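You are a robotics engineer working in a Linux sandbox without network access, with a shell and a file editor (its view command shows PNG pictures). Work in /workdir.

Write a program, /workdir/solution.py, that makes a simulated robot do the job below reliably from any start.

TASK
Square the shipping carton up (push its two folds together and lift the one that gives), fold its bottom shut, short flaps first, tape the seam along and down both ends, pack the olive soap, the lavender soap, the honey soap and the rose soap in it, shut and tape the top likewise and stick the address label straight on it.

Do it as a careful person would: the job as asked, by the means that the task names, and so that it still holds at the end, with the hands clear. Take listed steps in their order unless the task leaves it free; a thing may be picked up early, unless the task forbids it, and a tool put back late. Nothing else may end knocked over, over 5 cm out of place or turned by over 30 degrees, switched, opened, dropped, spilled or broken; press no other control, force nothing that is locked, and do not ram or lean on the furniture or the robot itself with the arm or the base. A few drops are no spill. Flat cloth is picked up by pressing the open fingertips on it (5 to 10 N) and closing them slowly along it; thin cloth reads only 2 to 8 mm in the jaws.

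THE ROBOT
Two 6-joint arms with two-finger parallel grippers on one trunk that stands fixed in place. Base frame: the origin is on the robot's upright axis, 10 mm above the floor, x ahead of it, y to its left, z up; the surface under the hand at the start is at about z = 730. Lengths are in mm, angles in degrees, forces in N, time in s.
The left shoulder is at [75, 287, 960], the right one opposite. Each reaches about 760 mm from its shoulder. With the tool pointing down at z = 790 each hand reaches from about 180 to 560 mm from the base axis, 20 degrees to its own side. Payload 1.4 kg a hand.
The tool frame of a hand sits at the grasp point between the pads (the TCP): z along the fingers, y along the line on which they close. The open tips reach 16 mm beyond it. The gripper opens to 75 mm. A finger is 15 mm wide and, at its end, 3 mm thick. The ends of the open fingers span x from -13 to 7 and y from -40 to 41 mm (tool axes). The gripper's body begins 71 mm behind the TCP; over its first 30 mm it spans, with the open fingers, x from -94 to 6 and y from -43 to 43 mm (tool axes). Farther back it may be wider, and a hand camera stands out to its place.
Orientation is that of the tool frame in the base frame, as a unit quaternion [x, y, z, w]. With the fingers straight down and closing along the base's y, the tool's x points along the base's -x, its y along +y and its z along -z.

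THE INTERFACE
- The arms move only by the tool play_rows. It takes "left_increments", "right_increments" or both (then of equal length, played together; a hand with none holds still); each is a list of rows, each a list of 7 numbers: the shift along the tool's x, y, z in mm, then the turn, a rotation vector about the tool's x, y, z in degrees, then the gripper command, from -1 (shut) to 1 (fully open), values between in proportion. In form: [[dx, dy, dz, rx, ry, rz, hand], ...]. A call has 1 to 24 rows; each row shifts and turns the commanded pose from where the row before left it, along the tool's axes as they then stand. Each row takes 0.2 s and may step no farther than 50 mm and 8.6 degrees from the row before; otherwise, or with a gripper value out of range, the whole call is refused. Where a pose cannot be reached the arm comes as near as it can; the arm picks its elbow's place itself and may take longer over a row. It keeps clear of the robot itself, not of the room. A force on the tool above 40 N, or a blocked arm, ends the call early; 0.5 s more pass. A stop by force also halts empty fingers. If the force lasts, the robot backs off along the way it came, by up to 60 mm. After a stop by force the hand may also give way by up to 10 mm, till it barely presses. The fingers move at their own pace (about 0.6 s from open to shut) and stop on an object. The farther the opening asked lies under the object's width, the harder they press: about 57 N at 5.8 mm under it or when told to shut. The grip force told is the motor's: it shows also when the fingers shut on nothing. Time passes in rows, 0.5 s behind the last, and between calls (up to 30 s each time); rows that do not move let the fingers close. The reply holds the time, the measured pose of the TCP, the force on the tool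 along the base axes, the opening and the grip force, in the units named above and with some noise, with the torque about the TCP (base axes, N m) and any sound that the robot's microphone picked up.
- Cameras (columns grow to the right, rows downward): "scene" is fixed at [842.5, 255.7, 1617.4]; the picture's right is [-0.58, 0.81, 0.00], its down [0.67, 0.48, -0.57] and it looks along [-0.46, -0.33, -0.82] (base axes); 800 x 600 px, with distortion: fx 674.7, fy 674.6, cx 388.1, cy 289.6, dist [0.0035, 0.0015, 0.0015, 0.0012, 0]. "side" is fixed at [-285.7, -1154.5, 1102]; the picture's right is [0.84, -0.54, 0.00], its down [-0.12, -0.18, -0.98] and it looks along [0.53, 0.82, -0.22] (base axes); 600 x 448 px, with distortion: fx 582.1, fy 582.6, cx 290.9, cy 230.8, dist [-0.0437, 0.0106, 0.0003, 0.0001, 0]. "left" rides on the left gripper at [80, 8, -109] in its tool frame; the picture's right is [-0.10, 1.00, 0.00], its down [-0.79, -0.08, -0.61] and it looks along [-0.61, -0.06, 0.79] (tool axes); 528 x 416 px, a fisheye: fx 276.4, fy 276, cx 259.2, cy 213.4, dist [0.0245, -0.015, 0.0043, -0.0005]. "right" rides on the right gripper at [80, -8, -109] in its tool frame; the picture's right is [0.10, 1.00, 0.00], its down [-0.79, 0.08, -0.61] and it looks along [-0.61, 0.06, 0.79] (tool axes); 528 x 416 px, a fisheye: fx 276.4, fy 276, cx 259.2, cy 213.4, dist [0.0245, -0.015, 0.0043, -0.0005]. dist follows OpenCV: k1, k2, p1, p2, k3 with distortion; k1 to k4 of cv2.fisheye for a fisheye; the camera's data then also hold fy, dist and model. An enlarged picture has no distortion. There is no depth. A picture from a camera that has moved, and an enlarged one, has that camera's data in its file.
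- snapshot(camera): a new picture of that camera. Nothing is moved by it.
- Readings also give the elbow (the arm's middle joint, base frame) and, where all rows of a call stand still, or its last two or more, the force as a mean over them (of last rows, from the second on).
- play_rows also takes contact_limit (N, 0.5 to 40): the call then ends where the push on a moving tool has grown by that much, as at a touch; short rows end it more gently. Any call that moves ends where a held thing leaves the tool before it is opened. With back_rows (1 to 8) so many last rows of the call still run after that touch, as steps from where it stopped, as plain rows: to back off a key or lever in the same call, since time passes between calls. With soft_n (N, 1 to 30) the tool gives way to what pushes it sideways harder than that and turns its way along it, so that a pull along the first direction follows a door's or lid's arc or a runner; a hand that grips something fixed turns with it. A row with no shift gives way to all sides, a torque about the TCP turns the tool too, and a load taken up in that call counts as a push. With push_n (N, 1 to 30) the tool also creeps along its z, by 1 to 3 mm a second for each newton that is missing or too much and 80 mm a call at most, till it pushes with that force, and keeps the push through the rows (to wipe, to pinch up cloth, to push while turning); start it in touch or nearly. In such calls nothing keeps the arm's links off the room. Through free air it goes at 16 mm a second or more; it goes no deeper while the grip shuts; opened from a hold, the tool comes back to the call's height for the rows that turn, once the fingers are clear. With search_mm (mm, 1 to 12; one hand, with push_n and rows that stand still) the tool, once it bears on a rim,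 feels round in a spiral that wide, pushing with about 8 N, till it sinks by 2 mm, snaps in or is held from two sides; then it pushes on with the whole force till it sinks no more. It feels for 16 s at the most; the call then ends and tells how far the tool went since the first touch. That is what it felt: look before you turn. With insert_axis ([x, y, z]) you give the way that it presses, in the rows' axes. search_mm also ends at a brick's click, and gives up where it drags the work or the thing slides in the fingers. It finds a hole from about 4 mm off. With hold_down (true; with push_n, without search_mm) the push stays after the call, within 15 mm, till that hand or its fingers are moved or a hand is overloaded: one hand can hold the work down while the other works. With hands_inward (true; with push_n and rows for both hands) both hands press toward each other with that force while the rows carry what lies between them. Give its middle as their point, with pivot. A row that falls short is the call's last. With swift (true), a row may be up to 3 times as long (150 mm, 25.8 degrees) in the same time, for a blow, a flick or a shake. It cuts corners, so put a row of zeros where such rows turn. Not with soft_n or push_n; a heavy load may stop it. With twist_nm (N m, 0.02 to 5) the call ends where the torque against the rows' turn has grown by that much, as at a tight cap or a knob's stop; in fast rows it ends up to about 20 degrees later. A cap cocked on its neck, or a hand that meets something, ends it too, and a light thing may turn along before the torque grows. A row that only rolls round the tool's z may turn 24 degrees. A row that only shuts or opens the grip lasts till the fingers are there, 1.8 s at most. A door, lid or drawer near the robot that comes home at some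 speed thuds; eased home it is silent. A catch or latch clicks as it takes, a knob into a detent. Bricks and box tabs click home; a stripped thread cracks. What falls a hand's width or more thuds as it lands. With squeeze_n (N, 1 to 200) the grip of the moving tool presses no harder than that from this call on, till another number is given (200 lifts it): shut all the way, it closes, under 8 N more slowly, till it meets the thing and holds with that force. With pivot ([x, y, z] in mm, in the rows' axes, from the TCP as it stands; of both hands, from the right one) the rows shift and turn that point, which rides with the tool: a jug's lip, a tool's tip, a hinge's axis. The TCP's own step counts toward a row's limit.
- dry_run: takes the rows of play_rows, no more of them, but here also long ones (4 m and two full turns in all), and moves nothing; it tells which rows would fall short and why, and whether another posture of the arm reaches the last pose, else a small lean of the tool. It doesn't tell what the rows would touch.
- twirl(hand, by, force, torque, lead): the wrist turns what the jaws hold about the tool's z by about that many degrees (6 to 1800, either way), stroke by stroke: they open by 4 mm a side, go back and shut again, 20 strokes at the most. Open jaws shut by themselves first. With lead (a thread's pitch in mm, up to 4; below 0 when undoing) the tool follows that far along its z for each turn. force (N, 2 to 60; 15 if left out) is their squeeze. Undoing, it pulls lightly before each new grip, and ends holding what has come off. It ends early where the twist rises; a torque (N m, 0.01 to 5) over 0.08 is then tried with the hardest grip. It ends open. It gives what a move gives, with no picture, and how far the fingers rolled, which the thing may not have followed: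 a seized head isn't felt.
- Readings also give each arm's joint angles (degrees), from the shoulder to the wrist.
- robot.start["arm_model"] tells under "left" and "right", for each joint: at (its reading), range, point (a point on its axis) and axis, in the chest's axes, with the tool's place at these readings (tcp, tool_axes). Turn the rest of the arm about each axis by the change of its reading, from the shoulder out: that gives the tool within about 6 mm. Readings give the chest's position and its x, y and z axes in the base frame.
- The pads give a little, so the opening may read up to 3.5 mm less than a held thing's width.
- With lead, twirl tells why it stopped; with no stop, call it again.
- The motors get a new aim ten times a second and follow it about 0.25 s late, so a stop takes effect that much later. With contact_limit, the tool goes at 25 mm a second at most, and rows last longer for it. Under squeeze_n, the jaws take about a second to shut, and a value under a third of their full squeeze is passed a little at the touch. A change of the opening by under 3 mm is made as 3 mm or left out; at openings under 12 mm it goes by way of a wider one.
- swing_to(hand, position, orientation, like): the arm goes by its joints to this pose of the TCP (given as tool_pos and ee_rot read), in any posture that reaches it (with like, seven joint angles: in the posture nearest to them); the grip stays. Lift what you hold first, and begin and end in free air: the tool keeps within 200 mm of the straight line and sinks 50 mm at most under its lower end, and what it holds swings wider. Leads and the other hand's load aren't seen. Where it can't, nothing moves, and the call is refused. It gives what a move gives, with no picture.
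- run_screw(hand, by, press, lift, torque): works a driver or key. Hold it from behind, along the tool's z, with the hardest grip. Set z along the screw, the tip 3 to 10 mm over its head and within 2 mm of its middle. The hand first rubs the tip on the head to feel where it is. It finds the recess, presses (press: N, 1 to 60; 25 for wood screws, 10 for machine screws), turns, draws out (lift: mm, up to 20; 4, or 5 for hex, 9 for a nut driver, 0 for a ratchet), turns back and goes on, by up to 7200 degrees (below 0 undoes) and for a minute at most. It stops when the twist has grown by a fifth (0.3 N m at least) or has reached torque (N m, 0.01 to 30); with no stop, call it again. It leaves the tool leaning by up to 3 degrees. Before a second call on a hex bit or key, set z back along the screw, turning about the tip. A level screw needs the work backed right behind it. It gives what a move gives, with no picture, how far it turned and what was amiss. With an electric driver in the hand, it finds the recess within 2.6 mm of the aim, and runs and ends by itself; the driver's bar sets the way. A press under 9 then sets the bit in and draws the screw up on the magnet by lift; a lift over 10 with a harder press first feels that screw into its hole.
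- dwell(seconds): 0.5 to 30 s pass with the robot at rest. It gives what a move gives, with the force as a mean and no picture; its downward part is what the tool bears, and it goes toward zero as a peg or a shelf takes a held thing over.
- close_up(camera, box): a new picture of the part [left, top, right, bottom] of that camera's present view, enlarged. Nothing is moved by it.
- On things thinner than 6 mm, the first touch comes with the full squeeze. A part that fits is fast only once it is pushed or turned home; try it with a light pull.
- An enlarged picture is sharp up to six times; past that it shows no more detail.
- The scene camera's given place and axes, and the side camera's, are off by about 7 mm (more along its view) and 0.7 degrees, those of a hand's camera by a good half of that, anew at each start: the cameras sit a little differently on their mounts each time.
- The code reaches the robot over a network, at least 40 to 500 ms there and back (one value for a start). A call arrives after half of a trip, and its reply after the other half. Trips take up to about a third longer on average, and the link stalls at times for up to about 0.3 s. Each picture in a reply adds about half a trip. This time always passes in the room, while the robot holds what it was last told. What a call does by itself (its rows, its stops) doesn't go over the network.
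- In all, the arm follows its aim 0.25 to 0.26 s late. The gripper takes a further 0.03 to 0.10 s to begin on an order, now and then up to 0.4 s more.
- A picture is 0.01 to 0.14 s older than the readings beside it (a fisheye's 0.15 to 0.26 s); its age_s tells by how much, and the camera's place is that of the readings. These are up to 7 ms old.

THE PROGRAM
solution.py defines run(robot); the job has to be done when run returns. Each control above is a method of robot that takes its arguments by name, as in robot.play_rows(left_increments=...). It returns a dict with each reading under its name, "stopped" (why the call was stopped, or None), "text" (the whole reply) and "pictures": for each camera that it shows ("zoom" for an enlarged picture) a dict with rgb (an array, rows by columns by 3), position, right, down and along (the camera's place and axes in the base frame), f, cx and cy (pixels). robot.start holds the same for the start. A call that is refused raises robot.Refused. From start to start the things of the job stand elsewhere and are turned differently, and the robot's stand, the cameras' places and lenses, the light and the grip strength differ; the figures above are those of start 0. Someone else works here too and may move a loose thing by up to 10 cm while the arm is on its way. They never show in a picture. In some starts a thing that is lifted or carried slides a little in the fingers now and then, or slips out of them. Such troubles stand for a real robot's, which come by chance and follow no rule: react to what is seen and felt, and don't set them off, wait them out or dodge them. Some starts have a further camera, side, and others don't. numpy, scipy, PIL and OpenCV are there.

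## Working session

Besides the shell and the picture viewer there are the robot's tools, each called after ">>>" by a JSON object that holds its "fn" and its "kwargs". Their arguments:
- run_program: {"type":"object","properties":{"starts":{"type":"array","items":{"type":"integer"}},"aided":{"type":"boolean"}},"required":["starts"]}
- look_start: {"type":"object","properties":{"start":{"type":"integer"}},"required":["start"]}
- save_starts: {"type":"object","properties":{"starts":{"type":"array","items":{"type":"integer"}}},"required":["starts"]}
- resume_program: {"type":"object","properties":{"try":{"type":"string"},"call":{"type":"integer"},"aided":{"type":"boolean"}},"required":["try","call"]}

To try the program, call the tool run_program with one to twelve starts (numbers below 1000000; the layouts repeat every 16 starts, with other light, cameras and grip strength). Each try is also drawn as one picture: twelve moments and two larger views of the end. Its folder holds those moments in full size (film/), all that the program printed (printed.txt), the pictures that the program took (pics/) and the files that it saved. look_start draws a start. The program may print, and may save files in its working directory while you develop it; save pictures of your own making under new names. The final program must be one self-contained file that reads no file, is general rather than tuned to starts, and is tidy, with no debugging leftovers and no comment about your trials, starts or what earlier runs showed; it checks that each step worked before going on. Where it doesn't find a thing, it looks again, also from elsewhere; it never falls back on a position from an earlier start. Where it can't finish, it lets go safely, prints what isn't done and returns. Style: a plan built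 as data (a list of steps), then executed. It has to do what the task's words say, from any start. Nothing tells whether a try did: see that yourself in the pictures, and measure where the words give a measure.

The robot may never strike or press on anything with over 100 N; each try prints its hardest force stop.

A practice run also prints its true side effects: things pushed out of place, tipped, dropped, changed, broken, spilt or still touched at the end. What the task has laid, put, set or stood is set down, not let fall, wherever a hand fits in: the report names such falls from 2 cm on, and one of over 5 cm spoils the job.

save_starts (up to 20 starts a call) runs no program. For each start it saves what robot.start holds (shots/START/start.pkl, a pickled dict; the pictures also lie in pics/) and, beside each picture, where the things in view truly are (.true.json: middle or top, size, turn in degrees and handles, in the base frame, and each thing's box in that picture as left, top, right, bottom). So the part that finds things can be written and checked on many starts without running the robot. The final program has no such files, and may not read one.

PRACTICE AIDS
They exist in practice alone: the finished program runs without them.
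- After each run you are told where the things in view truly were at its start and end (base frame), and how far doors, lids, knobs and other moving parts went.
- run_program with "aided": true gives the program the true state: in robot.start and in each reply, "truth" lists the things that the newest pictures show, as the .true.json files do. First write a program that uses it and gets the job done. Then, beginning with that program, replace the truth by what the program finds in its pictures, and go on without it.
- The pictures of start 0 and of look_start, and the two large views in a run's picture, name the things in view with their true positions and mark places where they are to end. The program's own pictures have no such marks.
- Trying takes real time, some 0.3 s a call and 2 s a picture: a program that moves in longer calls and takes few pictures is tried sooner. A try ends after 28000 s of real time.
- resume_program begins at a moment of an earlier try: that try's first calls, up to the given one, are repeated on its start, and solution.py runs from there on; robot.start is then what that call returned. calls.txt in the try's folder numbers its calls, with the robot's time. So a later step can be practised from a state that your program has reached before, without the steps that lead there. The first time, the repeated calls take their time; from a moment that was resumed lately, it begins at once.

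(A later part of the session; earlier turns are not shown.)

```bash
cd /workdir; wc -l src/*; cat src/z_plan.py; cat dev/brief.sh; cat dev/logs.sh
```

```text
   217 src/a_kin.py
   192 src/ab_room.py
   262 src/b_rig.py
   210 src/c_cal.py
   257 src/d_see.py
   120 src/dd_things.py
   104 src/de_carton.py
   159 src/e_job.py
   174 src/eb_square.py
   208 src/f_flaps.py
   235 src/g_gun.py
   131 src/g_tape.py
    99 src/h_turn.py
   187 src/i_soap.py
   165 src/j_label.py
   176 src/k_site.py
    84 src/z_plan.py
  2980 total


# ---------------------------------------------------------------- the plan

def shutting(end):
    return [(f"fold the first short {end} flap", fold_short, 0), (f"fold the second short {end} flap", fold_short, 2),
            (f"fold the long {end} flaps", fold_long), (f"tape the {end}", tape)]


PLAN = [
    ("find the things", look_round),
    ("choose where to work", choose_sites),
    ("move the soaps out of the way", make_room),
    ("look at the flat carton", Job.see_carton),
    ("slide the flat carton within reach", drag_flat),
    ("square the carton up", square_up),
    ("stand the carton bottom up", stand_up),
    ("bring the carton before the hands", tow_box, "work"),
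    *shutting("bottom"),
    ("roll the carton onto its side", roll_box),
    ("stand the carton on its bottom", right_box),
    ("bring the carton near the soaps", tow_box, "pack"),
    *[(f"pack soap {count} of 4", pack, count) for count in (1, 2, 3, 4)],
    ("bring the carton back before the hands", tow_box, "work"),
    *shutting("top"),
    ("stick the label on", stick_label),
    ("smooth the label down", smooth_label),
    ("put the tape gun back", return_gun),
]
TRIES = 6


def withdraw(job, side):
    """Stop pressing or pinching, and draw a hand back from whatever it is near."""
    rig, hand = job.rig, job.rig[side]
    if hand.holds in ("gun", *SOAPS) and hand.width < 15:
        lost = hand.pose @ hand.held
        job.scene.note(hand.holds, pose((*lost[:2, 3], rig.table), rotv(Z * heading(lost[:3, 0]))))
        hand.release()
    rig.ease_off(side)
    if not hand.holds and hand.opening < hand.width - 1:
        rig.grip({side: min(hand.width + 25, 75)})
    if Room(rig.table, rig.solids()).clearance(side, inverse(side, hand.pose)[0], hand.width, hand.load) < 20:
        rig.move({side: [shift(0, 0, up) @ hand.goal @ shift(0, 0, -30) for up in (10, 70)]}, speed=60)


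def put_down(job, side):
    if job.rig[side].holds == "gun":
        put_gun_down(job)
    elif job.rig[side].holds in SOAPS:
        put_soap_back(job, side)


def let_go(job):
    """Leave everything standing by itself, with both hands up and away."""
    sides = sorted(SIDES, key=lambda side: bool(job.rig[side].holds))
    for do, side in [(withdraw, side) for side in sides] + [(do, side) for side in sides for do in (put_down, Job.free)]:
        with suppress(Trouble, job.rig.robot.Refused):
            do(job, side)


def carry_out(job, what, do, *arguments):
    """Try a step until it has worked, looking afresh after each mishap; tells whether it has."""
    for job.attempt in range(TRIES):
        try:
            if job.attempt and job.lying is not None:
                job.see_carton(worked=[0, 1, 2, 3] * (job.rim != RIM_SIDE))
            do(job, *arguments)
            return True
        except Exception as mishap:
            print(f"Could not {what}: {mishap}")
            DEV_MISHAP(job, mishap)
            let_go(job)
    return False


def run(robot):
    job = Job(robot)
    for k, planned in enumerate(PLAN):
        if not carry_out(job, *planned):
            print("Not done:", "; ".join(what for what, *_ in PLAN[k:]))
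            return
    let_go(job)
    print("The carton is packed, taped and labelled.")
#!/bin/bash
# usage: brief.sh [n last runs]: troubles and last step of each start
cd /workdir; for N in $(ls runs | cut -d_ -f1 | sort -nu | tail -${1:-1}); do for D in runs/${N}_*; do echo "== $D"; awk '/^#/{s=$1 $2; l=$0} /TROUBLE|GAVE|Error|thud|blocked/{if($0!~/touch/)print s, substr($0,1,190)} /stuck/{k=$0} /SHORT/{n++} END{print l, k, n?n" short":""}' $D/log.txt; done; done
#!/bin/bash
# usage: logs.sh [from-step] [n last runs]: logs of all starts of the last run(s)
cd /workdir; for N in $(ls runs | cut -d_ -f1 | sort -nu | tail -${2:-1}); do for D in runs/${N}_*; do echo "== $D"; sed -n "/^#${1:-[0-9]*} /,\$p" $D/log.txt | sed 's/ the carton//; s/  */ /g; s/ the / /g; s/heard: //; s/, rip/+/g' | cut -c1-200 | awk '/^#/{printf "\n%s %s %s", $1,$2,$3; next}{printf ";%s",$0}'; echo; done; done
```

```bash
cd /workdir; grep -c . /tmp/fakes.out; grep -i fail /tmp/fakes.out; ls -la runs/080_start127 | head -40; tail -5 runs/080_start127/calls.txt; cat runs/080_start127/printed.txt | head; cat src/e_job.py
```

```text
46
total 11368
drwxr-xr-x   4 agent agent    4096 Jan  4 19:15 .
drwxr-xr-x 157 agent agent    4096 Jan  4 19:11 ..
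-rw-r--r--   1 agent agent    1058 Jan  1  1970 calls.txt
drwxr-xr-x   2 agent agent    4096 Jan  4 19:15 film
-rw-r--r--   1 agent agent 1631181 Jan  1  1970 film.png
-rw-r--r--   1 agent agent      26 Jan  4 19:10 log.txt
drwxr-xr-x   2 agent agent    4096 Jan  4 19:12 pics
-rw-r--r--   1 agent agent       0 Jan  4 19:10 printed.txt
-rw-r--r--   1 agent agent 9823485 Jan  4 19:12 rec_0058_survey.pkl
-rw-r--r--   1 agent agent  153430 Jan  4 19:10 solution.py
54 77.4 s snapshot
55 80.7 s play_rows
56 82.2 s dwell
57 82.7 s snapshot
58 83.3 s snapshot


# ---------------------------------------------------------------- what is known of the work

SIGHTS = np.array([turn(Z, way) @ turn(X, -90 - steep) @ turn(Z, roll) @ shift(0, 0, -1) @ turn(X, -14)
                   for way in range(0, 360, 15) for steep in (30, 42, 54, 66, 78) for roll in range(-90, 91, 30)])
OVERVIEW = ((450, 250), (450, 0), (450, -250), (450, -500), (680, -400), (380, -720))
RESTS = np.array([(out, back, 110, 65, 0, 0) for out in (0, -20, 15, -40) for back in (-20, -35)])  # the right arm's


class Job:
    def __init__(self, robot):
        self.rig = Rig(robot)
        self.scene = Scene(self.rig)
        self.lying, self.shear, self.fold_level = None, 2, 0.0
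        self.box, self.rim, self.flaps, self.taped = None, None, [0, 0, 0, 0], None
        self.sites, self.attempt = {}, 0
        self.packed, self.handled = [], None
        self.peeled, self.label = None, None

    def look(self, side):
        view, hand = self.rig.look(side), self.rig[side]
        note_robot(view, hand.mount @ hand.mount_error)
        view.tints = tints(view, self.scene.casts[side])
        return view

    def sight(self, side, points, steep, far, earlier, toward):
        """The best pose from which a hand's camera sees some points, and how much it is disliked."""
        rig, hand, room = self.rig, self.rig[side], self.rig.room(side)
        cameras = np.concatenate([SIGHTS] * 3)
        reach = np.repeat(vec(1, 0.85, 1.2) * far, len(SIGHTS))
        dislike = np.abs(np.degrees(np.arcsin(cameras[:, 2, 3])) - steep) / 4 + np.abs(reach - far) / 40
        dislike -= 25 * cameras[:, :3, 3] @ toward
        cameras[:, :3, 3] = points.mean(0) + cameras[:, :3, 3] * reach[:, None]
        poses = cameras @ inv(hand.mount)
        q, margin = inverse(side, poses)
        q, poses, eyes, dislike = (a[margin > 4] for a in (q, poses, cameras[:, :3, 3], dislike))
        if not len(q):
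            return np.inf, side, None
        screens = [solid for own in rig.things.values() if distance(points, own).min() > 12 for solid in own]
        unseen = hidden(eyes, points, room.other[0][0], room.other[1] + 10)
        unseen |= entry(eyes[:, None], points - eyes[:, None], screens) < 1
        clearance = room.clearance(side, q, 75, hand.load)
        dislike += np.abs(q - hand.joints).max(1) / 30 + 20 * unseen.mean(1) + np.maximum(0, 45 - clearance) / 3
        dislike += 1000 * (clearance < 12) + sum(15 * step(np.linalg.norm(eyes - view.place[:3, 3], axis=1), 250, 50)
                                                 for view in earlier)
        return dislike.min(), side, poses[dislike.argmin()]

    def watch(self, sides, points, steep=60, far=380, earlier=(), toward=(0, 0, 0)):
        """A picture of some points by one of the given hands, from elsewhere than some earlier ones."""
        rig = self.rig
        sights = [self.sight(side, np.array(points), steep, far, earlier, vec(*toward)) for side in sides]
        dislike, side, T = min(sights, key=lambda sight: sight[0])
        check(dislike < 500, "no camera gets a good view")
        rig.travel(side, T)
        if rig[side].opening < 70 and not rig[side].holds:
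            rig.grip({side: 75})
        rig.rest()
        return self.look(side)

    def free(self, side, coming=()):
        """Take a hand up and out of the other's way, also of some poses that the other is going to take."""
        rig, hand, other = self.rig, self.rig[side], self.rig[OTHER[side]]
        poses = forward(side, RESTS * (1 if side == "right" else vec(-1, 1, 1, 1, 1, 1)))
        centres, radii = sweep(other.side, [other.pose, *coming], 75, other.load)
        marks = sum(Room(rig.table, rig.solids(), (centres, radii + margin)).ease(side, poses[:, None], 75, hand.load)
                    for margin in (0, 50))
        rest = poses[(marks - np.arange(len(poses))).argmax()]
        if sum(apart(rest, hand.goal)) > 5:
            rig.travel(side, rest)

    def approach(self, paths, opening):
        """Bring hands to the beginnings of their paths; any other hand gets out of the way."""
        rig = self.rig
        for side in SIDES:
            other = OTHER[side]
            if side not in paths or other in paths and rig.room(other, *rig.things).ease(other, [paths[other][:1]])[0] < 15:
                self.free(side, paths[other])
        rig.grip(opening if isinstance(opening, dict) else dict.fromkeys(paths, opening))
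        for side, path in paths.items():
            rig.travel(side, path[0])

    def either_hand(self, paths, what, opening, dislike, without=()):
        """The hand and the number of the path that are easiest, of some paths at the carton.

        A rehearsal, which leaves some things out, asks for a margin that the work itself may use up."""
        room = Room(self.rig.table, self.rig.solids("carton", *without))
        marks = np.array([room.ease(side, paths, opening) for side in SIDES])
        check(marks.max() > (1 if without else -6), f"no hand has a clear way to {what}")
        side, k = np.unravel_index(np.where(marks < 1, marks - 999, marks - dislike).argmax(), marks.shape)
        return SIDES[side], k

    def overview(self):
        return [self.watch(SIDES, [(*spot, self.rig.table)], 66, 420) for spot in OVERVIEW]

    def seek(self, name, sides=SIDES):
        """Find a rigid thing again: where it last was, then from elsewhere, then all over the table."""
        scene, views = self.scene, []
        points = np.vstack([corners(solid) for solid in moved(KINDS[name].solids, scene[name])])
        for far in (330, 400):
            views.append(self.watch(sides, points, 68, far, views))
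            if scene.find(name, views, scene[name]):
                return True
        return scene.find(name, views + self.overview())

    def see(self, name, sides=SIDES):
        check(self.seek(name, sides), f"the {name} is not to be seen")

    def confirm(self, side, name):
        """See from a hand over a thing that it still lies where it did."""
        scene, before = self.scene, self.scene[name]
        self.rig.rest()
        check(scene.find(name, [self.look(side)], before), f"the {name} is no longer under the hand")
        if name in SOAP_HUES and apart(before, scene[name])[1] > 90:
            scene.note(name, scene[name] @ turn(Z, 180))
        gap, angle = apart(before, scene[name])
        check(gap < 15 and angle < 10, f"the {name} has been moved")

    def hover(self, side, name, grasp, opening):
        """Go over a thing, ready to take it."""
        self.rig[side].opening = opening
        self.rig.travel(side, shift(0, 0, 60) @ self.scene[name] @ grasp)
        self.confirm(side, name)

    def note_tube(self, lying, shear):
        self.lying, self.shear = lying, shear
        self.rig.things["carton"] = tube_solids(lying, shear)

    def note_box(self, box=None, flaps=None, shear=None):
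        self.box = self.box if box is None else box
        self.flaps = self.flaps if flaps is None else list(flaps)
        self.shear = shear or self.shear
        self.rig.things["carton"] = carton_solids(self.box, self.rim, self.flaps, self.shear)

    def see_carton(self, sides=SIDES, worked=(), doubt=lambda: False):
        """Find the carton again, lying or standing, and the angles of the flaps that were worked on."""
        views = []
        for allowed in (0.12, 0.2, 0.3):
            before = self.lying if self.box is None else self.box
            if self.box is None:
                points = np.vstack([corners(solid) for solid in tube_solids(self.lying, self.shear)])
                views.append(self.watch(sides, points, 55, 420, views, -0.4 * self.lying[:3, 1]))
            else:
                self.note_box()
                points = apply(self.box, [(x, y, self.rim) for x in (-110, 0, 110) for y in (-75, 75)])
                views.append(self.watch(sides, points, earlier=views))
            layers = self.scene.layers("carton", views, packed_look if self.packed else card_look, points.mean(0))
            if self.box is None:
                *state, shown, amiss = fit_tube(views, layers, self.lying, self.shear)
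                log_carton(self, views, state, shown, amiss, worked)
                self.note_tube(*state)
            else:
                *state, shown, amiss = fit_box(views, layers, self.box, self.rim, self.flaps, self.shear, worked)
                log_carton(self, views, state, shown, amiss, worked)
                self.note_box(*state)
            surprise = vec(*apart(before, state[0])) @ (1, 2) > 60 or len(views) == 1 and doubt()
            if shown > 0.4 and amiss < allowed * shown and not surprise:
                return views
        raise Trouble("the carton is not to be made out")
```

```bash
cd /workdir; cat src/g_gun.py
```

```text
# ---------------------------------------------------------------- handling the tape gun

ROLLER, GUN_MIDDLE = vec(220, -33, 29), vec(100, 10, 27)  # in the gun's frame
GUN_BALLS = np.array([(x, 0, 29, 20) for x in (-60, -25, 10, 45)] + [(195, -15, 29, 32)]
                     + [(115 + 30 * cs(a), 25 + 30 * sn(a), 29, 36) for a in range(0, 360, 60)])
GUN_PARTS = [*GUN_RED, *GUN_ROLL, *drum(ROLLER[:2], 12, 3, 55), block(HERE, (40, -20, 0), (150, 40, 3)),
             block(HERE, (150, -35, 0), (205, 0, 3))]
GUN_PLATE = np.array([(40, -18, 0), (226, -38, 0), (146, 40, 0), (40, 40, 0)], float)
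GUN_WEB = block(pose((160, 55, 0), rotv(Z * -56)), (0, -1, 5), (104, 1, 53))
GUN_LOOKS = [(red_look, GUN_RED + drum((115, 25), 36, 4, 8)), (orange_look, GUN_ROLL + [GUN_WEB])]
GUN_STANCES = [HERE, shift(0, 0, 21) @ turn(Y, -4) @ turn(X, 180) @ shift(0, 0, -29),  # on its plate, its hub or either edge
               shift(0, 0, 37) @ turn(Y, -21) @ turn(X, -90), shift(0, 0, 20) @ turn(Y, -6.6) @ turn(X, 90)]
GUN_CORNERS = np.vstack([corners(solid) for solid in GUN_PARTS])
HUB = np.array([(115, 25, 54) + 36.5 * level(a) for a in range(0, 360, 10)])
GUN_GRASP = pose((32, 0, 25), rotv(Y * -20) @ axes(-Z, -Y))
TIPPED = [rotv(X * -90), rotv(Y * 15) @ rotv(X * -90), rotv(X * -35), rotv(X * 35)]  # it then sinks onto its edge, or its plate


def gun_grasps():
    """The poses in which a hand fits round the gun's handle, roller or roll, and how much each is disliked."""
    holds = [((x, 0, 29), across, (32 - x) / 20) for x in (-50, -30, -12, 14, 32) for across in (Y, Z)]
    holds += [(ROLLER, Z, 6)] + [(ROLLER + up * Z, level(a), 8 + abs(a - 35) / 10) for up in (-12, 12) for a in range(-10, 111, 15)]
    holds += [((115, 25, 29) + 38 * level(a), Z, 4) for a in range(0, 360, 45)]
    grasps = np.array([touching(at, rotv(across * angle) @ axes(np.cross(across, X + Z), way * across), (0, 0, 2))
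                       for at, across, _ in holds for way in (-1, 1) for angle in range(0, 360, 9)])
    own = opened(FINGERS, 75, PALM)
    fits = (distance(carried(grasps, own[:, :3]), GUN_PARTS) - own[:, 3]).min(1) > 7
    return grasps[fits], np.repeat([dislike for *_, dislike in holds], 80)[fits]


SLIDING_GRASPS, SLIDING_DISLIKES = gun_grasps()


def pick_marks(rig, guns):
    """How easily the right hand comes down on the gun's handle, in each of some places."""
    low = guns @ GUN_GRASP
    return Room(rig.table, rig.solids("gun")).ease("right", np.stack([shift(0, 0, 60) @ low, low], 1), 60)


def hold_gun(hand, held):
    hand.take("gun", held, 4.2, GUN_MIDDLE, GUN_BALLS)


def gun_seat(view, tool):
    """The gun's pose in the tool's axes, by its red hub, or None where that does not show."""
    def seat(values):
        return inv(GUN_GRASP) @ turn(Y, values[1], GUN_GRASP[:3, 3]) @ turn(Z, values[2], GUN_GRASP[:3, 3]) @ shift(values[0])

    layer = evidence(view, lambda *tint: 2 * np.maximum(red_look(*tint), 0) - 1)
    values, shown, amiss = fit([view], [[layer]], lambda v: [[apply(tool @ seat(v), HUB)]], (0, 0, 0), (4, 4, 3), 25)
    log_held(JOB[0], view, values, shown, amiss)
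    return seat(values) if shown > 0.35 and amiss < 0.2 else None


def see_held_gun(job):
    """See how the gun sits in the fingers."""
    hand = job.rig["right"]
    view = job.look("right")
    seat = gun_seat(view, view.place @ inv(hand.mount @ hand.mount_error))
    check(17 < hand.width < 27 and seat is not None, "the tape gun is not in the fingers")
    hold_gun(hand, seat)


def fallen_gun(scene, views, middle):
    """The pose of the gun near a point, however it lies, and the shares of its outline that speak for and against it."""
    layers = [scene.layers("gun", views, look, middle) for look, _ in GUN_LOOKS]
    layers[0] = [np.maximum(layer, evidence(view, red_look)) for view, layer in zip(views, layers[0])]  # nothing else is so red
    windows = [(Window(view, layer, middle, 300), np.array([corners(solid) for solid in solids]))
               for own, (_, solids) in zip(layers, GUN_LOOKS) for view, layer in zip(views, own)]

    def inside(gun):
        return np.concatenate([[0]] + [window.cover(apply(gun, parts), [apply(gun, GUN_PLATE)]) for window, parts in windows])

    def likeness(gun):
        return inside(gun).sum()

    guns = []
    for stance in GUN_STANCES:
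        stance = pose(-apply(stance, GUN_MIDDLE) * (1, 1, 0)) @ stance
        shapes = [([np.maximum(layer, -0.2) for layer in own], moved(solids, stance)) for own, (_, solids) in zip(layers, GUN_LOOKS)]
        starts = [search(views, shapes, (30, 50), scene.rig.table, np.add.outer(middle[:2], (-200, 200)), yaws)
                  for yaws in np.arange(0, 360, 10).reshape(12, -1)]
        for start in sorted(starts, key=lambda T: -likeness(T @ stance))[:3]:
            guns.append(slid(start, climb(lambda v: likeness(slid(start, v) @ stance), (0, 0, 0), (10, 10, 8), 5)) @ stance)
    gun = max(guns, key=likeness)
    return gun, np.maximum(inside(gun), 0).mean(), np.mean(inside(gun) < -0.5)


def see_gun(job):
    """Find the gun. After a mishap it may have fallen, and lie anywhere and in any way."""
    scene = job.scene
    if not job.attempt:
        job.see("gun", ["right"])
        return scene["gun"]
    for _ in range(4):
        middle, points, views = apply(scene["gun"], GUN_MIDDLE), apply(scene["gun"], GUN_BALLS[:, :3]), []
        for _ in range(2):
            views.append(job.watch(SIDES, points, 68, 350, views))
        gun, shown, amiss = fallen_gun(scene, views, middle)
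        log_fit(scene, "gun", views, scene["gun"], gun, shown, amiss)
        if shown < 0.15 or amiss > shown / 2:
            views += job.overview()
            red = [np.maximum(layer, 0) for layer in scene.layers("gun", views, red_look)]
            gun = search(views, [(red, GUN_RED)], (35, 51), job.rig.table, ((100, 1000), (-950, 400)))
        scene.note("gun", gun)
        if shown > 0.25 and amiss < shown / 4 and np.linalg.norm(apply(gun, GUN_MIDDLE) - middle) < 90:
            return gun
    raise Trouble("the tape gun is not to be made out")


def gun_room(job, guns):
    """How far the gun keeps off other things in each of some poses, and how far its heavy part lies inside the table's edges."""
    balls = carried(guns, GUN_BALLS[:, :3])
    return (distance(balls, job.rig.solids("gun")) - GUN_BALLS[:, 3]).min(1), job.scene.inland(balls[:, 2:]).min(1)


def gun_on_table(rig, middle, R):
    gun = touching(middle, R, GUN_MIDDLE)
    return shift(0, 0, rig.table - apply(gun, GUN_CORNERS)[:, 2].min()) @ gun


def gun_stages(job, start, goal):
    """Poses into which the gun might be slid, turned or tipped, and how much is left to do from each to a goal."""
    middle, aim = apply(start, GUN_MIDDLE), apply(goal, GUN_MIDDLE)
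    yaw, wanted = heading(start[:, 0]), heading(goal[:, 0])
    spots = [*np.linspace(middle, aim, 3), *(middle + far * level(way) for far in (80, 170) for way in range(0, 360, 45))]
    attitudes = [rotv(Z * -yaw) @ start[:3, :3]] + (TIPPED if start[2, 2] < 0.5 else [])
    stages = np.array([gun_on_table(job.rig, spot, rotv(Z * (yaw + by)) @ attitude) for spot, by, attitude
                       in product(spots, (0, wanted - yaw, -120, -90, -60, -30, 30, 60, 90, 120), attitudes)][1:])
    middles = stages @ pose(GUN_MIDDLE)
    clear, inland = gun_room(job, stages)
    return stages, (np.linalg.norm(middles[:, :2, 3] - aim[:2], axis=1) / 12 + np.abs(wrap(yaws_of(stages) - wanted)) / 6
                    + 30 * np.arccos(np.clip(stages[:, 2, 2], -1, 1)) + np.maximum(from_base("right", middles) - 430, 0) / 12
                    + wanting(clear, 10, 80) + wanting(inland, -20, 60))


def gun_way(job, goals, dislike):
    """The hand, its path and the gun's new pose, to bring the gun to the best of some goals or else nearer to it."""
    rig, start = job.rig, job.scene["gun"]
    room, choices = Room(rig.table, rig.solids("gun")), []
    stages, rest = gun_stages(job, start, goals[dislike.argmin()])
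    low = start @ SLIDING_GRASPS
    downs = np.stack([shift(0, 0, 60) @ low, low], 1)
    for places, dislikes in ((goals, dislike - dislike.min()), (stages, rest - rest.min())):
        places, dislikes = places[dislikes < 100], dislikes[dislikes < 100]
        tipping = np.abs(places[:, 2, :3] - start[2, :3]).max(1) > 0.05  # only the handle gives hold enough for that
        for side in SIDES:
            first = room.ease(side, downs, 75) - 99 * (np.abs(low[:, 2, 1]) > 0.1)
            liked = first - SLIDING_DISLIKES - 8 * low[:, 2, 2]
            for k in np.flatnonzero(first > 3)[::1 + (first > 3).sum() // 60]:
                last = room.ease(side, (places @ SLIDING_GRASPS[k])[:, None], 75) - 99 * tipping * (SLIDING_GRASPS[k, 0, 3] > 50)
                choices += [(dislikes[j] - liked[k] + max(0, first[k] - last[j]), side, k, places[j]) for j in np.flatnonzero(last > 3)]
        for _, side, k, place in sorted(choices, key=lambda choice: choice[0])[:400]:
            middles = [blend(start @ pose(GUN_MIDDLE), place @ pose(GUN_MIDDLE), s) for s in np.linspace(0, 1, 7)]
            guns = np.array([gun_on_table(rig, T[:3, 3], T[:3, :3]) for T in middles])
            path = np.array([downs[k, 0], *guns @ SLIDING_GRASPS[k], place @ SLIDING_GRASPS[k] @ shift(0, 0, -80)])
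            if all(gaps.min() > min(gaps[0] - 4, gaps[-1] - 4, 8) for gaps in gun_room(job, guns)) and room.ease(side, [path], 75)[0] > 1:
                log('  slide', side[0], I(apply(place, GUN_MIDDLE)), I(logr(place[:3, :3])), 'at', I(SLIDING_GRASPS[k][:3, 3]), 'tilt', round(math.degrees(math.acos(-low[k, 2, 2]))))
                return side, path, place
    raise Trouble("no hand can move the tape gun")


def slide_gun(job, goals, dislike):
    rig = job.rig
    side, path, place = gun_way(job, goals, dislike)
    job.approach({side: path}, 75)
    if not job.attempt:
        job.confirm(side, "gun")
    rig.move({side: path[1]}, speed=60)
    rig.grip({side: 0})
    DEV(job, 'slide', [side], path[1][:3, 3], 420)
    check(rig[side].width > 15, "the tape gun is not in the fingers")
    rig.move({side: path[2:-1]}, speed=80, spin=30)
    DEV(job, 'slid', [side], path[-2][:3, 3], 420)
    job.scene.note("gun", place)
    rig.grip({side: 75})
    rig.move({side: path[-1]}, speed=80)


def docks(job):
    """Places round the gun's own from which the right hand can take it as the taping needs, and how much each is disliked."""
    moves = np.array(list(product(range(-120, 61, 30), range(-90, 91, 30), range(-20, 81, 10))))
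    places = np.array([slid(job.sites["gun"], move) for move in moves])
    clear, inland = gun_room(job, places)
    return places, (np.abs(moves) @ (0.03, 0.03, 0.05) + 3 * wanting(pick_marks(job.rig, places), 10, 22)
                    + wanting(clear, 15, 90) + wanting(inland, 0, 40))


def take_gun(job):
    """Take the gun as the taping needs it; where it does not lie so that the wrist can, turn it first."""
    rig, hand, scene = job.rig, job.rig["right"], job.scene
    if hand.holds == "gun":
        return
    for least in (8, *[3] * 8):
        job.sites.setdefault("gun", see_gun(job))
        if scene["gun"][2, 2] > 0.9 and pick_marks(rig, scene["gun"][None])[0] > least:
            break
        slide_gun(job, *docks(job))
    else:
        raise Trouble("the tape gun does not come within reach")
    job.hover("right", "gun", GUN_GRASP, 60)
    rig.move({"right": scene["gun"] @ GUN_GRASP}, speed=80)
    rig.grip({"right": 0})
    check(17 < hand.width < 27, "the tape gun is not in the fingers")
    job.sites.setdefault("dock", scene["gun"])
    scene.forget("gun")
    hold_gun(hand, inv(GUN_GRASP))
    rig.move({"right": shift(0, 0, 70) @ hand.goal}, speed=80)
    see_held_gun(job)


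def put_gun_down(job):
    rig, hand, place = job.rig, job.rig["right"], job.sites["dock"]
    rig.travel("right", shift(0, 0, 70) @ place @ inv(hand.held))
    see_held_gun(job)
    low = place @ inv(hand.held)
    rig.move({"right": shift(0, 0, 15) @ low}, speed=80)
    rig.move({"right": low}, speed=30)
    hand.release()
    rig.move({"right": low})
    rig.grip({"right": 60})
    rig.move({"right": shift(0, 0, 60) @ low})
    job.scene.note("gun", place)
    job.scene.find("gun", [job.look("right")], place)


def return_gun(job):
    """Leave the gun as it was found."""
    for allowed in (15, 15, 25, 25, 35):
        if np.all(apart(see_gun(job), job.sites["gun"]) < vec(1, 0.5) * allowed):
            return
        slide_gun(job, job.sites["gun"][None], np.zeros(1))
    raise Trouble("the tape gun does not lie as it did")
```

```bash
cd /workdir; cat src/k_site.py; cat src/dd_things.py; cat dev/k.py; free -m
```

```text
# ---------------------------------------------------------------- where to work

WOBBLES = ((0, 0, 0), (7, 7, 3), (-7, -7, 3), (7, -7, -3), (-7, 7, -3))


def sites(rig, xs, ys, yaws):
    return np.array([pose((x, y, rig.table), rotv(Z * yaw)) for x, y, yaw in product(xs, ys, yaws)])


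def space(rig, poses, body):
    """How far a body stays from the things that are not to be moved."""
    return distance(carried(poses, body), rig.solids("carton", *SOAPS)).min(-1)


def wanting(value, least, plenty):
    """A penalty that is nothing where there is plenty, and huge under the least."""
    return 6 * step(value, plenty, least) + 100 * (value < least) + np.maximum(0, least - value)


def first_workable(poses, dislike, rehearse, what):
    """The least disliked pose at and round which a rehearsal goes through; those near one that fails are tried later."""
    best = (0, None)
    for _ in range(30):
        k, passed = dislike.argmin(), 0
        with suppress(Trouble):
            for wobble in WOBBLES:
                rehearse(slid(poses[k], wobble))
                passed += 1
        best = max(best, (passed * (1 if dislike[k] < 100 else 0.1), k), key=lambda tried: tried[0])
        if passed == len(WOBBLES):
            break
        away = np.linalg.norm((poses - poses[k])[:, :2] * (100, 100, 0, 1), axis=(1, 2))
        dislike = dislike + 1000 * (away < 1) + 2 * step(away, 60, 0)
    check(best[0], f"there is no room to {what}")
    log('  site', what.split()[0], I(poses[best[1]][:2, 3]), round(heading(poses[best[1]][:3, 0])), 'd', round(dislike[best[1]] % 1000), *[best[0]] * (best[0] < 5))
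    return poses[best[1]]


def work_site(job):
    rig = job.rig
    boxes = sites(rig, range(400, 521, 10), range(-300, 41, 20), range(-64, -45, 3))
    taping = np.minimum(*(stroke_marks(rig, boxes @ shift(0, 0, rim + 4), SOAPS) for rim in (RIM_BOTTOM_UP, RIM_UPRIGHT)))
    dislike = (wanting(space(rig, boxes, BOX_BODY), 18, 50) + wanting(taping, 1, 18)
               + wanting(job.scene.inland(carried(boxes, BOX_BODY)).min(1), -15, 25)
               + np.abs(yaws_of(boxes) + 53) / 3 + np.linalg.norm(boxes[:, :2, 3] - (425, -150), axis=1) / 30)

    def rehearse(box):
        clasp_ways(rig, *shove_way(box, box), SOAPS)
        for rim in (RIM_BOTTOM_UP, RIM_UPRIGHT):
            wedge_way(rig, box, rim, SOAPS)
            rehearse_tape(rig, box @ turn(Z, -3 * (rim == RIM_BOTTOM_UP)), rim, SOAPS)  # folding turns the empty carton a little
        for rim, k in product((RIM_BOTTOM_UP, RIM_UPRIGHT), range(4)):
            ramp_way(rig, box, rim, k, SOAPS)

    return first_workable(boxes, dislike, rehearse, "shut the carton")


def turning_site(job):
    rig, work = job.rig, job.sites["work"]
    boxes = sites(rig, range(350, 501, 15), range(-290, 81, 25), (-94, -86, -78, -70, -62))
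    dislike = (wanting(space(rig, boxes, ROLL_ROOM), 18, 45) + wanting(job.scene.inland(carried(boxes, BOX_BODY)).min(1), -15, 15)
               + np.abs(yaws_of(boxes) + 82) / 6 + np.linalg.norm((boxes - work)[:, :2, 3], axis=1) / 30)

    def rehearse(box):
        rehearse_turn(job, box, SOAPS)
        clasp_ways(rig, *shove_way(work, box), SOAPS)

    return first_workable(boxes, dislike, rehearse, "turn the carton over")


def packing_site(job):
    rig, work, rolled = job.rig, job.sites["work"], job.sites["turn"] @ ROLLED
    boxes = sites(rig, range(320, 481, 15), range(-140, 101, 20), range(-146, -113, 8))
    reach = inverse("left", boxes[:, None, None] @ PACK_POSES[:2, np.abs(PACKINGS[:, 1]) == 12])[1].max(2).min(1)
    across = np.array([wrap(heading(box[:3, 3] - ARM_BASE["left"]) - heading(box[:3, 1])) for box in boxes])
    ways = np.array([[blend(box, end, s) for end in (work, rolled) for s in (0.25, 0.5, 0.75)] for box in boxes])
    dislike = (wanting(space(rig, boxes, BOX_BODY), 15, 45) + wanting(space(rig, ways, BOX_BODY).min(1), 5, 25)
               + wanting(job.scene.inland(carried(boxes, BOX_BODY)).min(1), -60, 10) + wanting(reach, 2, 15)
               + wanting(-np.abs(across), -14, -5) + np.linalg.norm((boxes - work)[:, :2, 3], axis=1) / 40)

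    def rehearse(box):
        for k in range(4):
            berth_pose(rig, box, k, 4)
        for start, end in ((rolled, box), (box, work)):
            pinch_way(job, tow_stops(start, end), RIM_UPRIGHT, without=SOAPS)

    return first_workable(boxes, dislike, rehearse, "pack the carton")


def squaring_site(job):
    rig, flat = job.rig, job.lying
    poses = np.concatenate([[flat], sites(rig, range(320, 501, 15), range(-280, 81, 20), range(-104, -63, 8))])
    room = Room(rig.table, rig.solids("carton", *SOAPS))
    marks = [(room.ease(side, (poses[:, None, None] @ ways[:, judged]).reshape(len(poses) * len(ways), -1, 4, 4), opening)
              .reshape(len(poses), -1) - leaning_dislike(ways)).max(1)
             for side, ways, judged, opening in (("left", HOLD_WAYS, [0, 2], 0), ("right", LIFT_WAYS, [0, 2, 10, 13, 17], 75))]
    rising = apply(shift(-110) @ turn(Y, -140), lattice((0, -121, 0), (150, 121, 0), 30))
    dislike = (wanting(np.minimum(space(rig, poses, FLAT_BODY), space(rig, poses, rising)), 12, 40)
               + wanting(job.scene.inland(carried(poses, TUBE_BODY)).min(1), -10, 15) + 2 * wanting(np.min(marks, axis=0), 3, 20)
               + np.abs(yaws_of(poses) + 88) / 8 + np.linalg.norm((poses - flat)[:, :2, 3], axis=1) / 80)
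    dislike += 2 * wanting(carried(poses, [(0, -121, 0)])[:, 0, 0], 262, 300) + wanting(-poses[:, 1, 3] + job.scene["label"][1, 3], -80, 100)
    ways = np.array([[dragged(flat, T, s) for s in (0.35, 0.7)] for T in poses])
    dislike += 15 * step(space(rig, ways, FLAT_BODY[::2]).min(1), 15, -15)
    dislike[0] -= 4

    def rehearse(lying):
        room.choose("left", lying @ HOLD_WAYS, "the fold")
        room.choose("right", lying @ LIFT_WAYS, "the fold", 75)
        stand_way(job, lying, TUBE_HALF, SOAPS)

    return first_workable(poses, dislike, rehearse, "square the carton")


def choose_sites(job):
    job.sites["work"] = work_site(job)
    job.sites["turn"] = turning_site(job)
    job.sites["pack"] = packing_site(job)
    job.sites["square"] = squaring_site(job)


def make_room(job):
    """Move the soaps that lie where the carton or the hands have to go, or out of the left hand's reach."""
    scene, work, turning, square = job.scene, job.sites["work"], job.sites["turn"], job.sites["square"]
    zones = [block(blend(work, turning, s), (-134, -99, 0), (134, 99, 50)) for s in (0, 0.5)]
    zones += [block(turning, (-140, -120, 0), (140, 130, 50)), block(job.sites["pack"], (-160, -110, 0), (160, 110, 50))]
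    if job.box is None:
        zones += [block(square, (-170, -55, 0), (320, 55, 50)), block(square, (-132, -135, 0), (132, 150, 50))]
        zones += [block(dragged(job.lying, square, s), (-111 - 18 * s, -121 - 18 * s, 0), (261 + 18 * s, 121 + 18 * s, 50))
                  for s in (0.33, 0.67, 1)]
    slack = 0
    for _ in range(12):
        handy = {name: [within_reach(job, side, name) for side in SIDES] for name in SOAPS}
        amiss = [name for name in SOAPS if not handy[name][0] or distance(apply(scene[name], SOAP_OUTLINE), zones).min() < -slack]
        if not amiss:
            return
        name = max(amiss, key=lambda name: (any(handy[name]), not handy[name][0]))
        job.see(name)
        if not within_reach(job, "left", name):
            fetch_soap(job, name, soap_grasp(-30))
            continue
        spots = free_spots(job, name, zones, slack)
        crowding = (np.linalg.norm(spots[:, None, :2, 3] - spots[:, :2, 3], axis=-1) < 100).sum(1) / max(len(spots), 1)
        way = shift_way(job, name, spots, np.minimum(distance(spots[:, :3, 3], zones), 110) / 15 - np.linspace(0, 3, len(spots))
                        + np.clip(left_marks(job, name, spots, PACK_GRASP), 0, 15) - 8 * (len(amiss) - 1) * crowding)
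        if way:
            shift_soap(job, name, *way)
        else:
            slack += 8
    raise Trouble("a soap is still in the way")


def look_round(job):
    """Calibrate the arms on the table's things, and find them all."""
    rig, scene = job.rig, job.scene
    views, disagreement = survey(rig)
    check(disagreement < 0.6, "the pictures of the table do not agree")
    record(job, 'survey', views)
    find_all(job, views)


def find_all(job, views):
    rig, scene = job.rig, job.scene
    for view in views:
        note_robot(view, rig[view.side].mount @ rig[view.side].mount_error)
    scene.find_table(views)
    missing = [name for name in KINDS if name not in scene.places and not scene.find(name, views)]
    if missing:
        views += job.overview()
    for name in missing:
        check(scene.find(name, views), f"the {name} is not to be seen")
    alike = ("honey", "olive")
    for name, place in zip(alike, sorted((scene[name] for name in alike), key=lambda place: soap_hue(views, place))):
        scene.note(name, place)
    job.note_tube(scene["carton"], 2)


# ---------------------------------------------------------------- the things on the table
# Each has a frame on the table's top.

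HERE = np.eye(4)


def drum(middle, radius, low, high):
    return [block(pose((*middle, 0), rotv(Z * a)), (-radius, -0.26 * radius, low), (radius, 0.26 * radius, high))
            for a in range(0, 180, 30)]


# The flat carton: the origin lies under the middle of its lower long wall, x points to the fold that gives.
FLAT = [block(HERE, (-111, -121, 0), (261, 121, 10))]
# The tape gun: the origin lies under its handle, x points to the roller.
GUN_RED = [block(HERE, (-74, -11.5, 13), (51, 11.5, 45))] + drum((115, 25), 36, 49, 55)
GUN_ROLL = drum((115, 25), 54, 5, 53)
GUN = [GUN_RED[0], block(HERE, (55, -31, 0), (170, 80, 55)), block(HERE, (170, -46, 0), (233, 14, 55))]
# The label: x runs along it toward the feeder's back; its first 24 mm hang free.
LABEL = [block(HERE, (-45, -30, 74.5), (45, 30, 75.5))]
FEEDER = LABEL + [block(HERE, (-14, -59, 0), (92, 59, 75)), block(HERE, (-22, -50, 70), (-14, 50, 75))]
LEAFLET = [block(turn(Z, way) @ shift(-96, 0, 0) @ turn(Y, 20), (0, -210, 0), (5, 210, 282)) for way in (0, 180)]
SOAP = [block(HERE, (-44, -26.5, 0), (44, 26.5, 33))]
SOAP_ON_SIDE = [block(HERE, (-44, -16.5, 0), (44, 16.5, 53))]
SOAP_HUES = {"olive": 103, "lavender": -64, "honey": 83, "rose": -8}
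WALLS = [block(HERE, (-900, 0, -700), (1500, 400, 1500)), block(HERE, (840, -1500, -700), (1500, 0, 1500))]


class Kind:
    """How a rigid thing looks: pairs of a colour and the solids that have it, where to cut them, how they may be turned."""

    def __init__(self, solids, looks, heights, yaws, least=0.35):
        self.solids, self.looks, self.heights, self.yaws = solids, looks, heights, yaws
        self.least = least  # the share of it that has to show


KINDS = {
    "leaflet": Kind(LEAFLET, [(paper_look, LEAFLET[:1])], (10, 70, 130, 190, 250), range(-60, 61, 4), 0.15),
    "carton": Kind(FLAT, [(card_look, FLAT)], (6,), range(-150, 30, 5)),
    "gun": Kind(GUN, [(red_look, GUN_RED), (roll_look, GUN_ROLL)], (35, 51), range(0, 360, 10)),
    "label": Kind(FEEDER, [(paper_look, LABEL)], (75,), range(-90, 90, 10)),
    **{name: Kind(SOAP, [(soap_look, SOAP)], (8, 28), range(-90, 90, 10)) for name in SOAP_HUES},
}


def soap_hue(views, soap):
    ends = apply(soap, grid((-38, -30, 30, 38), (-16, 0, 16), 26))
    colour = np.zeros(2)
    for view in views:
        sure = view.sample(ends, view.clear) * (view.place[2, 3] - soap[2, 3])**2 / apart(view.place, soap)[0]**3
        colour += [(view.sample(ends, tint) * sure).sum() for tint in view.tints[:2]]
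    return heading(colour)


class Scene:
    """Where the things lie, as last seen."""

    def __init__(self, rig):
        self.rig, self.places, self.corner, self.casts = rig, {}, None, {}

    def __getitem__(self, name):
        return self.places[name]

    def note(self, name, place, solids=None):
        self.places[name] = place
        self.rig.things[name] = moved(solids or KINDS[name].solids, place)

    def forget(self, name):
        self.rig.things.pop(name, None)

    def inland(self, points):
        """How far points lie inside the table's edges."""
        p = apply(inv(self.corner), points)
        return np.minimum.reduce([p[..., 0], 840 - p[..., 0], -p[..., 1], 1390 + p[..., 1]])

    def on_table(self, eye, rays):
        return self.inland(eye + rays * (self.rig.table - eye[2]) / np.minimum(rays[..., 2:], -1e-3)) > 8

    def layers(self, name, views, look, middle=None):
        others = [solid for other, own in self.rig.things.items() if other not in (name, "walls") for solid in own]
        return [evidence(view, look, others, middle, self.on_table) for view in views]

    def find_table(self, views):
        self.casts = {side: colour_cast([view for view in views if view.side == side], self.rig.table) for side in SIDES}
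        for view in views:
            view.tints = tints(view, self.casts[view.side])
        self.corner = table_corner(views, self.rig.table, [])
        self.note("walls", self.corner, WALLS)

    def place_of(self, name, views, near):
        kind, where = KINDS[name], {}
        middle = None if near is None else near[:3, 3] + kind.heights[0] * Z
        shapes = [(self.layers(name, views, look, middle), solids) for look, solids in kind.looks]
        if near is not None:
            where["area"] = np.add.outer(near[:2, 3], (-130, 130))
            place, shown, amiss = settle(views, shapes, near)
        if near is None or shown < 0.6 or amiss > 0.04:
            place, shown, amiss = settle(views, shapes, search(views, shapes, kind.heights, self.rig.table, yaws=kind.yaws, **where))
        if name in SOAP_HUES and amiss > 0.06:
            on_side = settle(views, [(shapes[0][0], SOAP_ON_SIDE)], place)
            place, shown, amiss = on_side if on_side[2] < amiss / 2 else (place, shown, amiss)
        log_fit(self, name, views, near, place, shown, amiss)
        return place if shown > kind.least and amiss < 0.2 * shown else None

    def which_soap(self, hue, sought):
        """Of two soaps that are much alike, it is rather the one that is sought or has not been seen yet."""
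        return min(SOAP_HUES, key=lambda name: abs(wrap(SOAP_HUES[name] - hue)) - 25 * (name == sought) - 25 * (name not in self.places))

    def find(self, name, views, near=None):
        """Note where a thing is, anywhere or near a pose; tells whether it was found."""
        for _ in SOAP_HUES:
            place = self.place_of(name, views, near)
            if place is None:
                break
            found = self.which_soap(soap_hue(views, place), name) if name in SOAP_HUES else name
            self.note(found, place)
            if found == name:
                return True
        return False
"""kjob(run,step): offline job from a kept state"""
import sys; sys.path.insert(0,'/workdir/dev')
from f import *
import f as _f
def kjob(run,step):
    g={}; exec(_f._src.split("d=pickle.load")[0],g); S.log=print
    d=pickle.load(open(f'/workdir/runs/{run}/s{step}.pkl','rb')); return S.load_job(g['Fake'](d),f'{run}/s{step}')
def nearest(side,T,opening=0,n=4):
    q=inverse(side,T)[0]; own=np.vstack([FINGERS,PALM]); p,r=placed(side,q,own); d=distance(p,[BEAM])-r
    print('q',I(q),*[f"{k-len(own)}:{I(p[k])}/{r[k]:.0f}={d[k]:.0f}" for k in np.argsort(d)[:n]])
import glob
def rjob(run,n):
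    """offline job from a record"""
    g={}; exec(_f._src.split("d=pickle.load")[0],g); S.log=print
    d=pickle.load(open(glob.glob(f'/workdir/runs/{run}/rec_{n:04d}*')[0],'rb')); job=S.Job(S.Spy(g['Fake'](d))); rig=job.rig
    for h in SIDES: vars(rig[h]).update(d['hands'][h])
    S.ZERO_ERRORS.update(d['zero']); rig.table=d['table']; rig.things=d['things']; st=dict(d['state']); vars(job.scene).update(st.pop('scene')); vars(job).update(st); return job
               total        used        free      shared  buff/cache   available
Mem:            3984         358        3649          13         199        3625
Swap:              0           0           0
```

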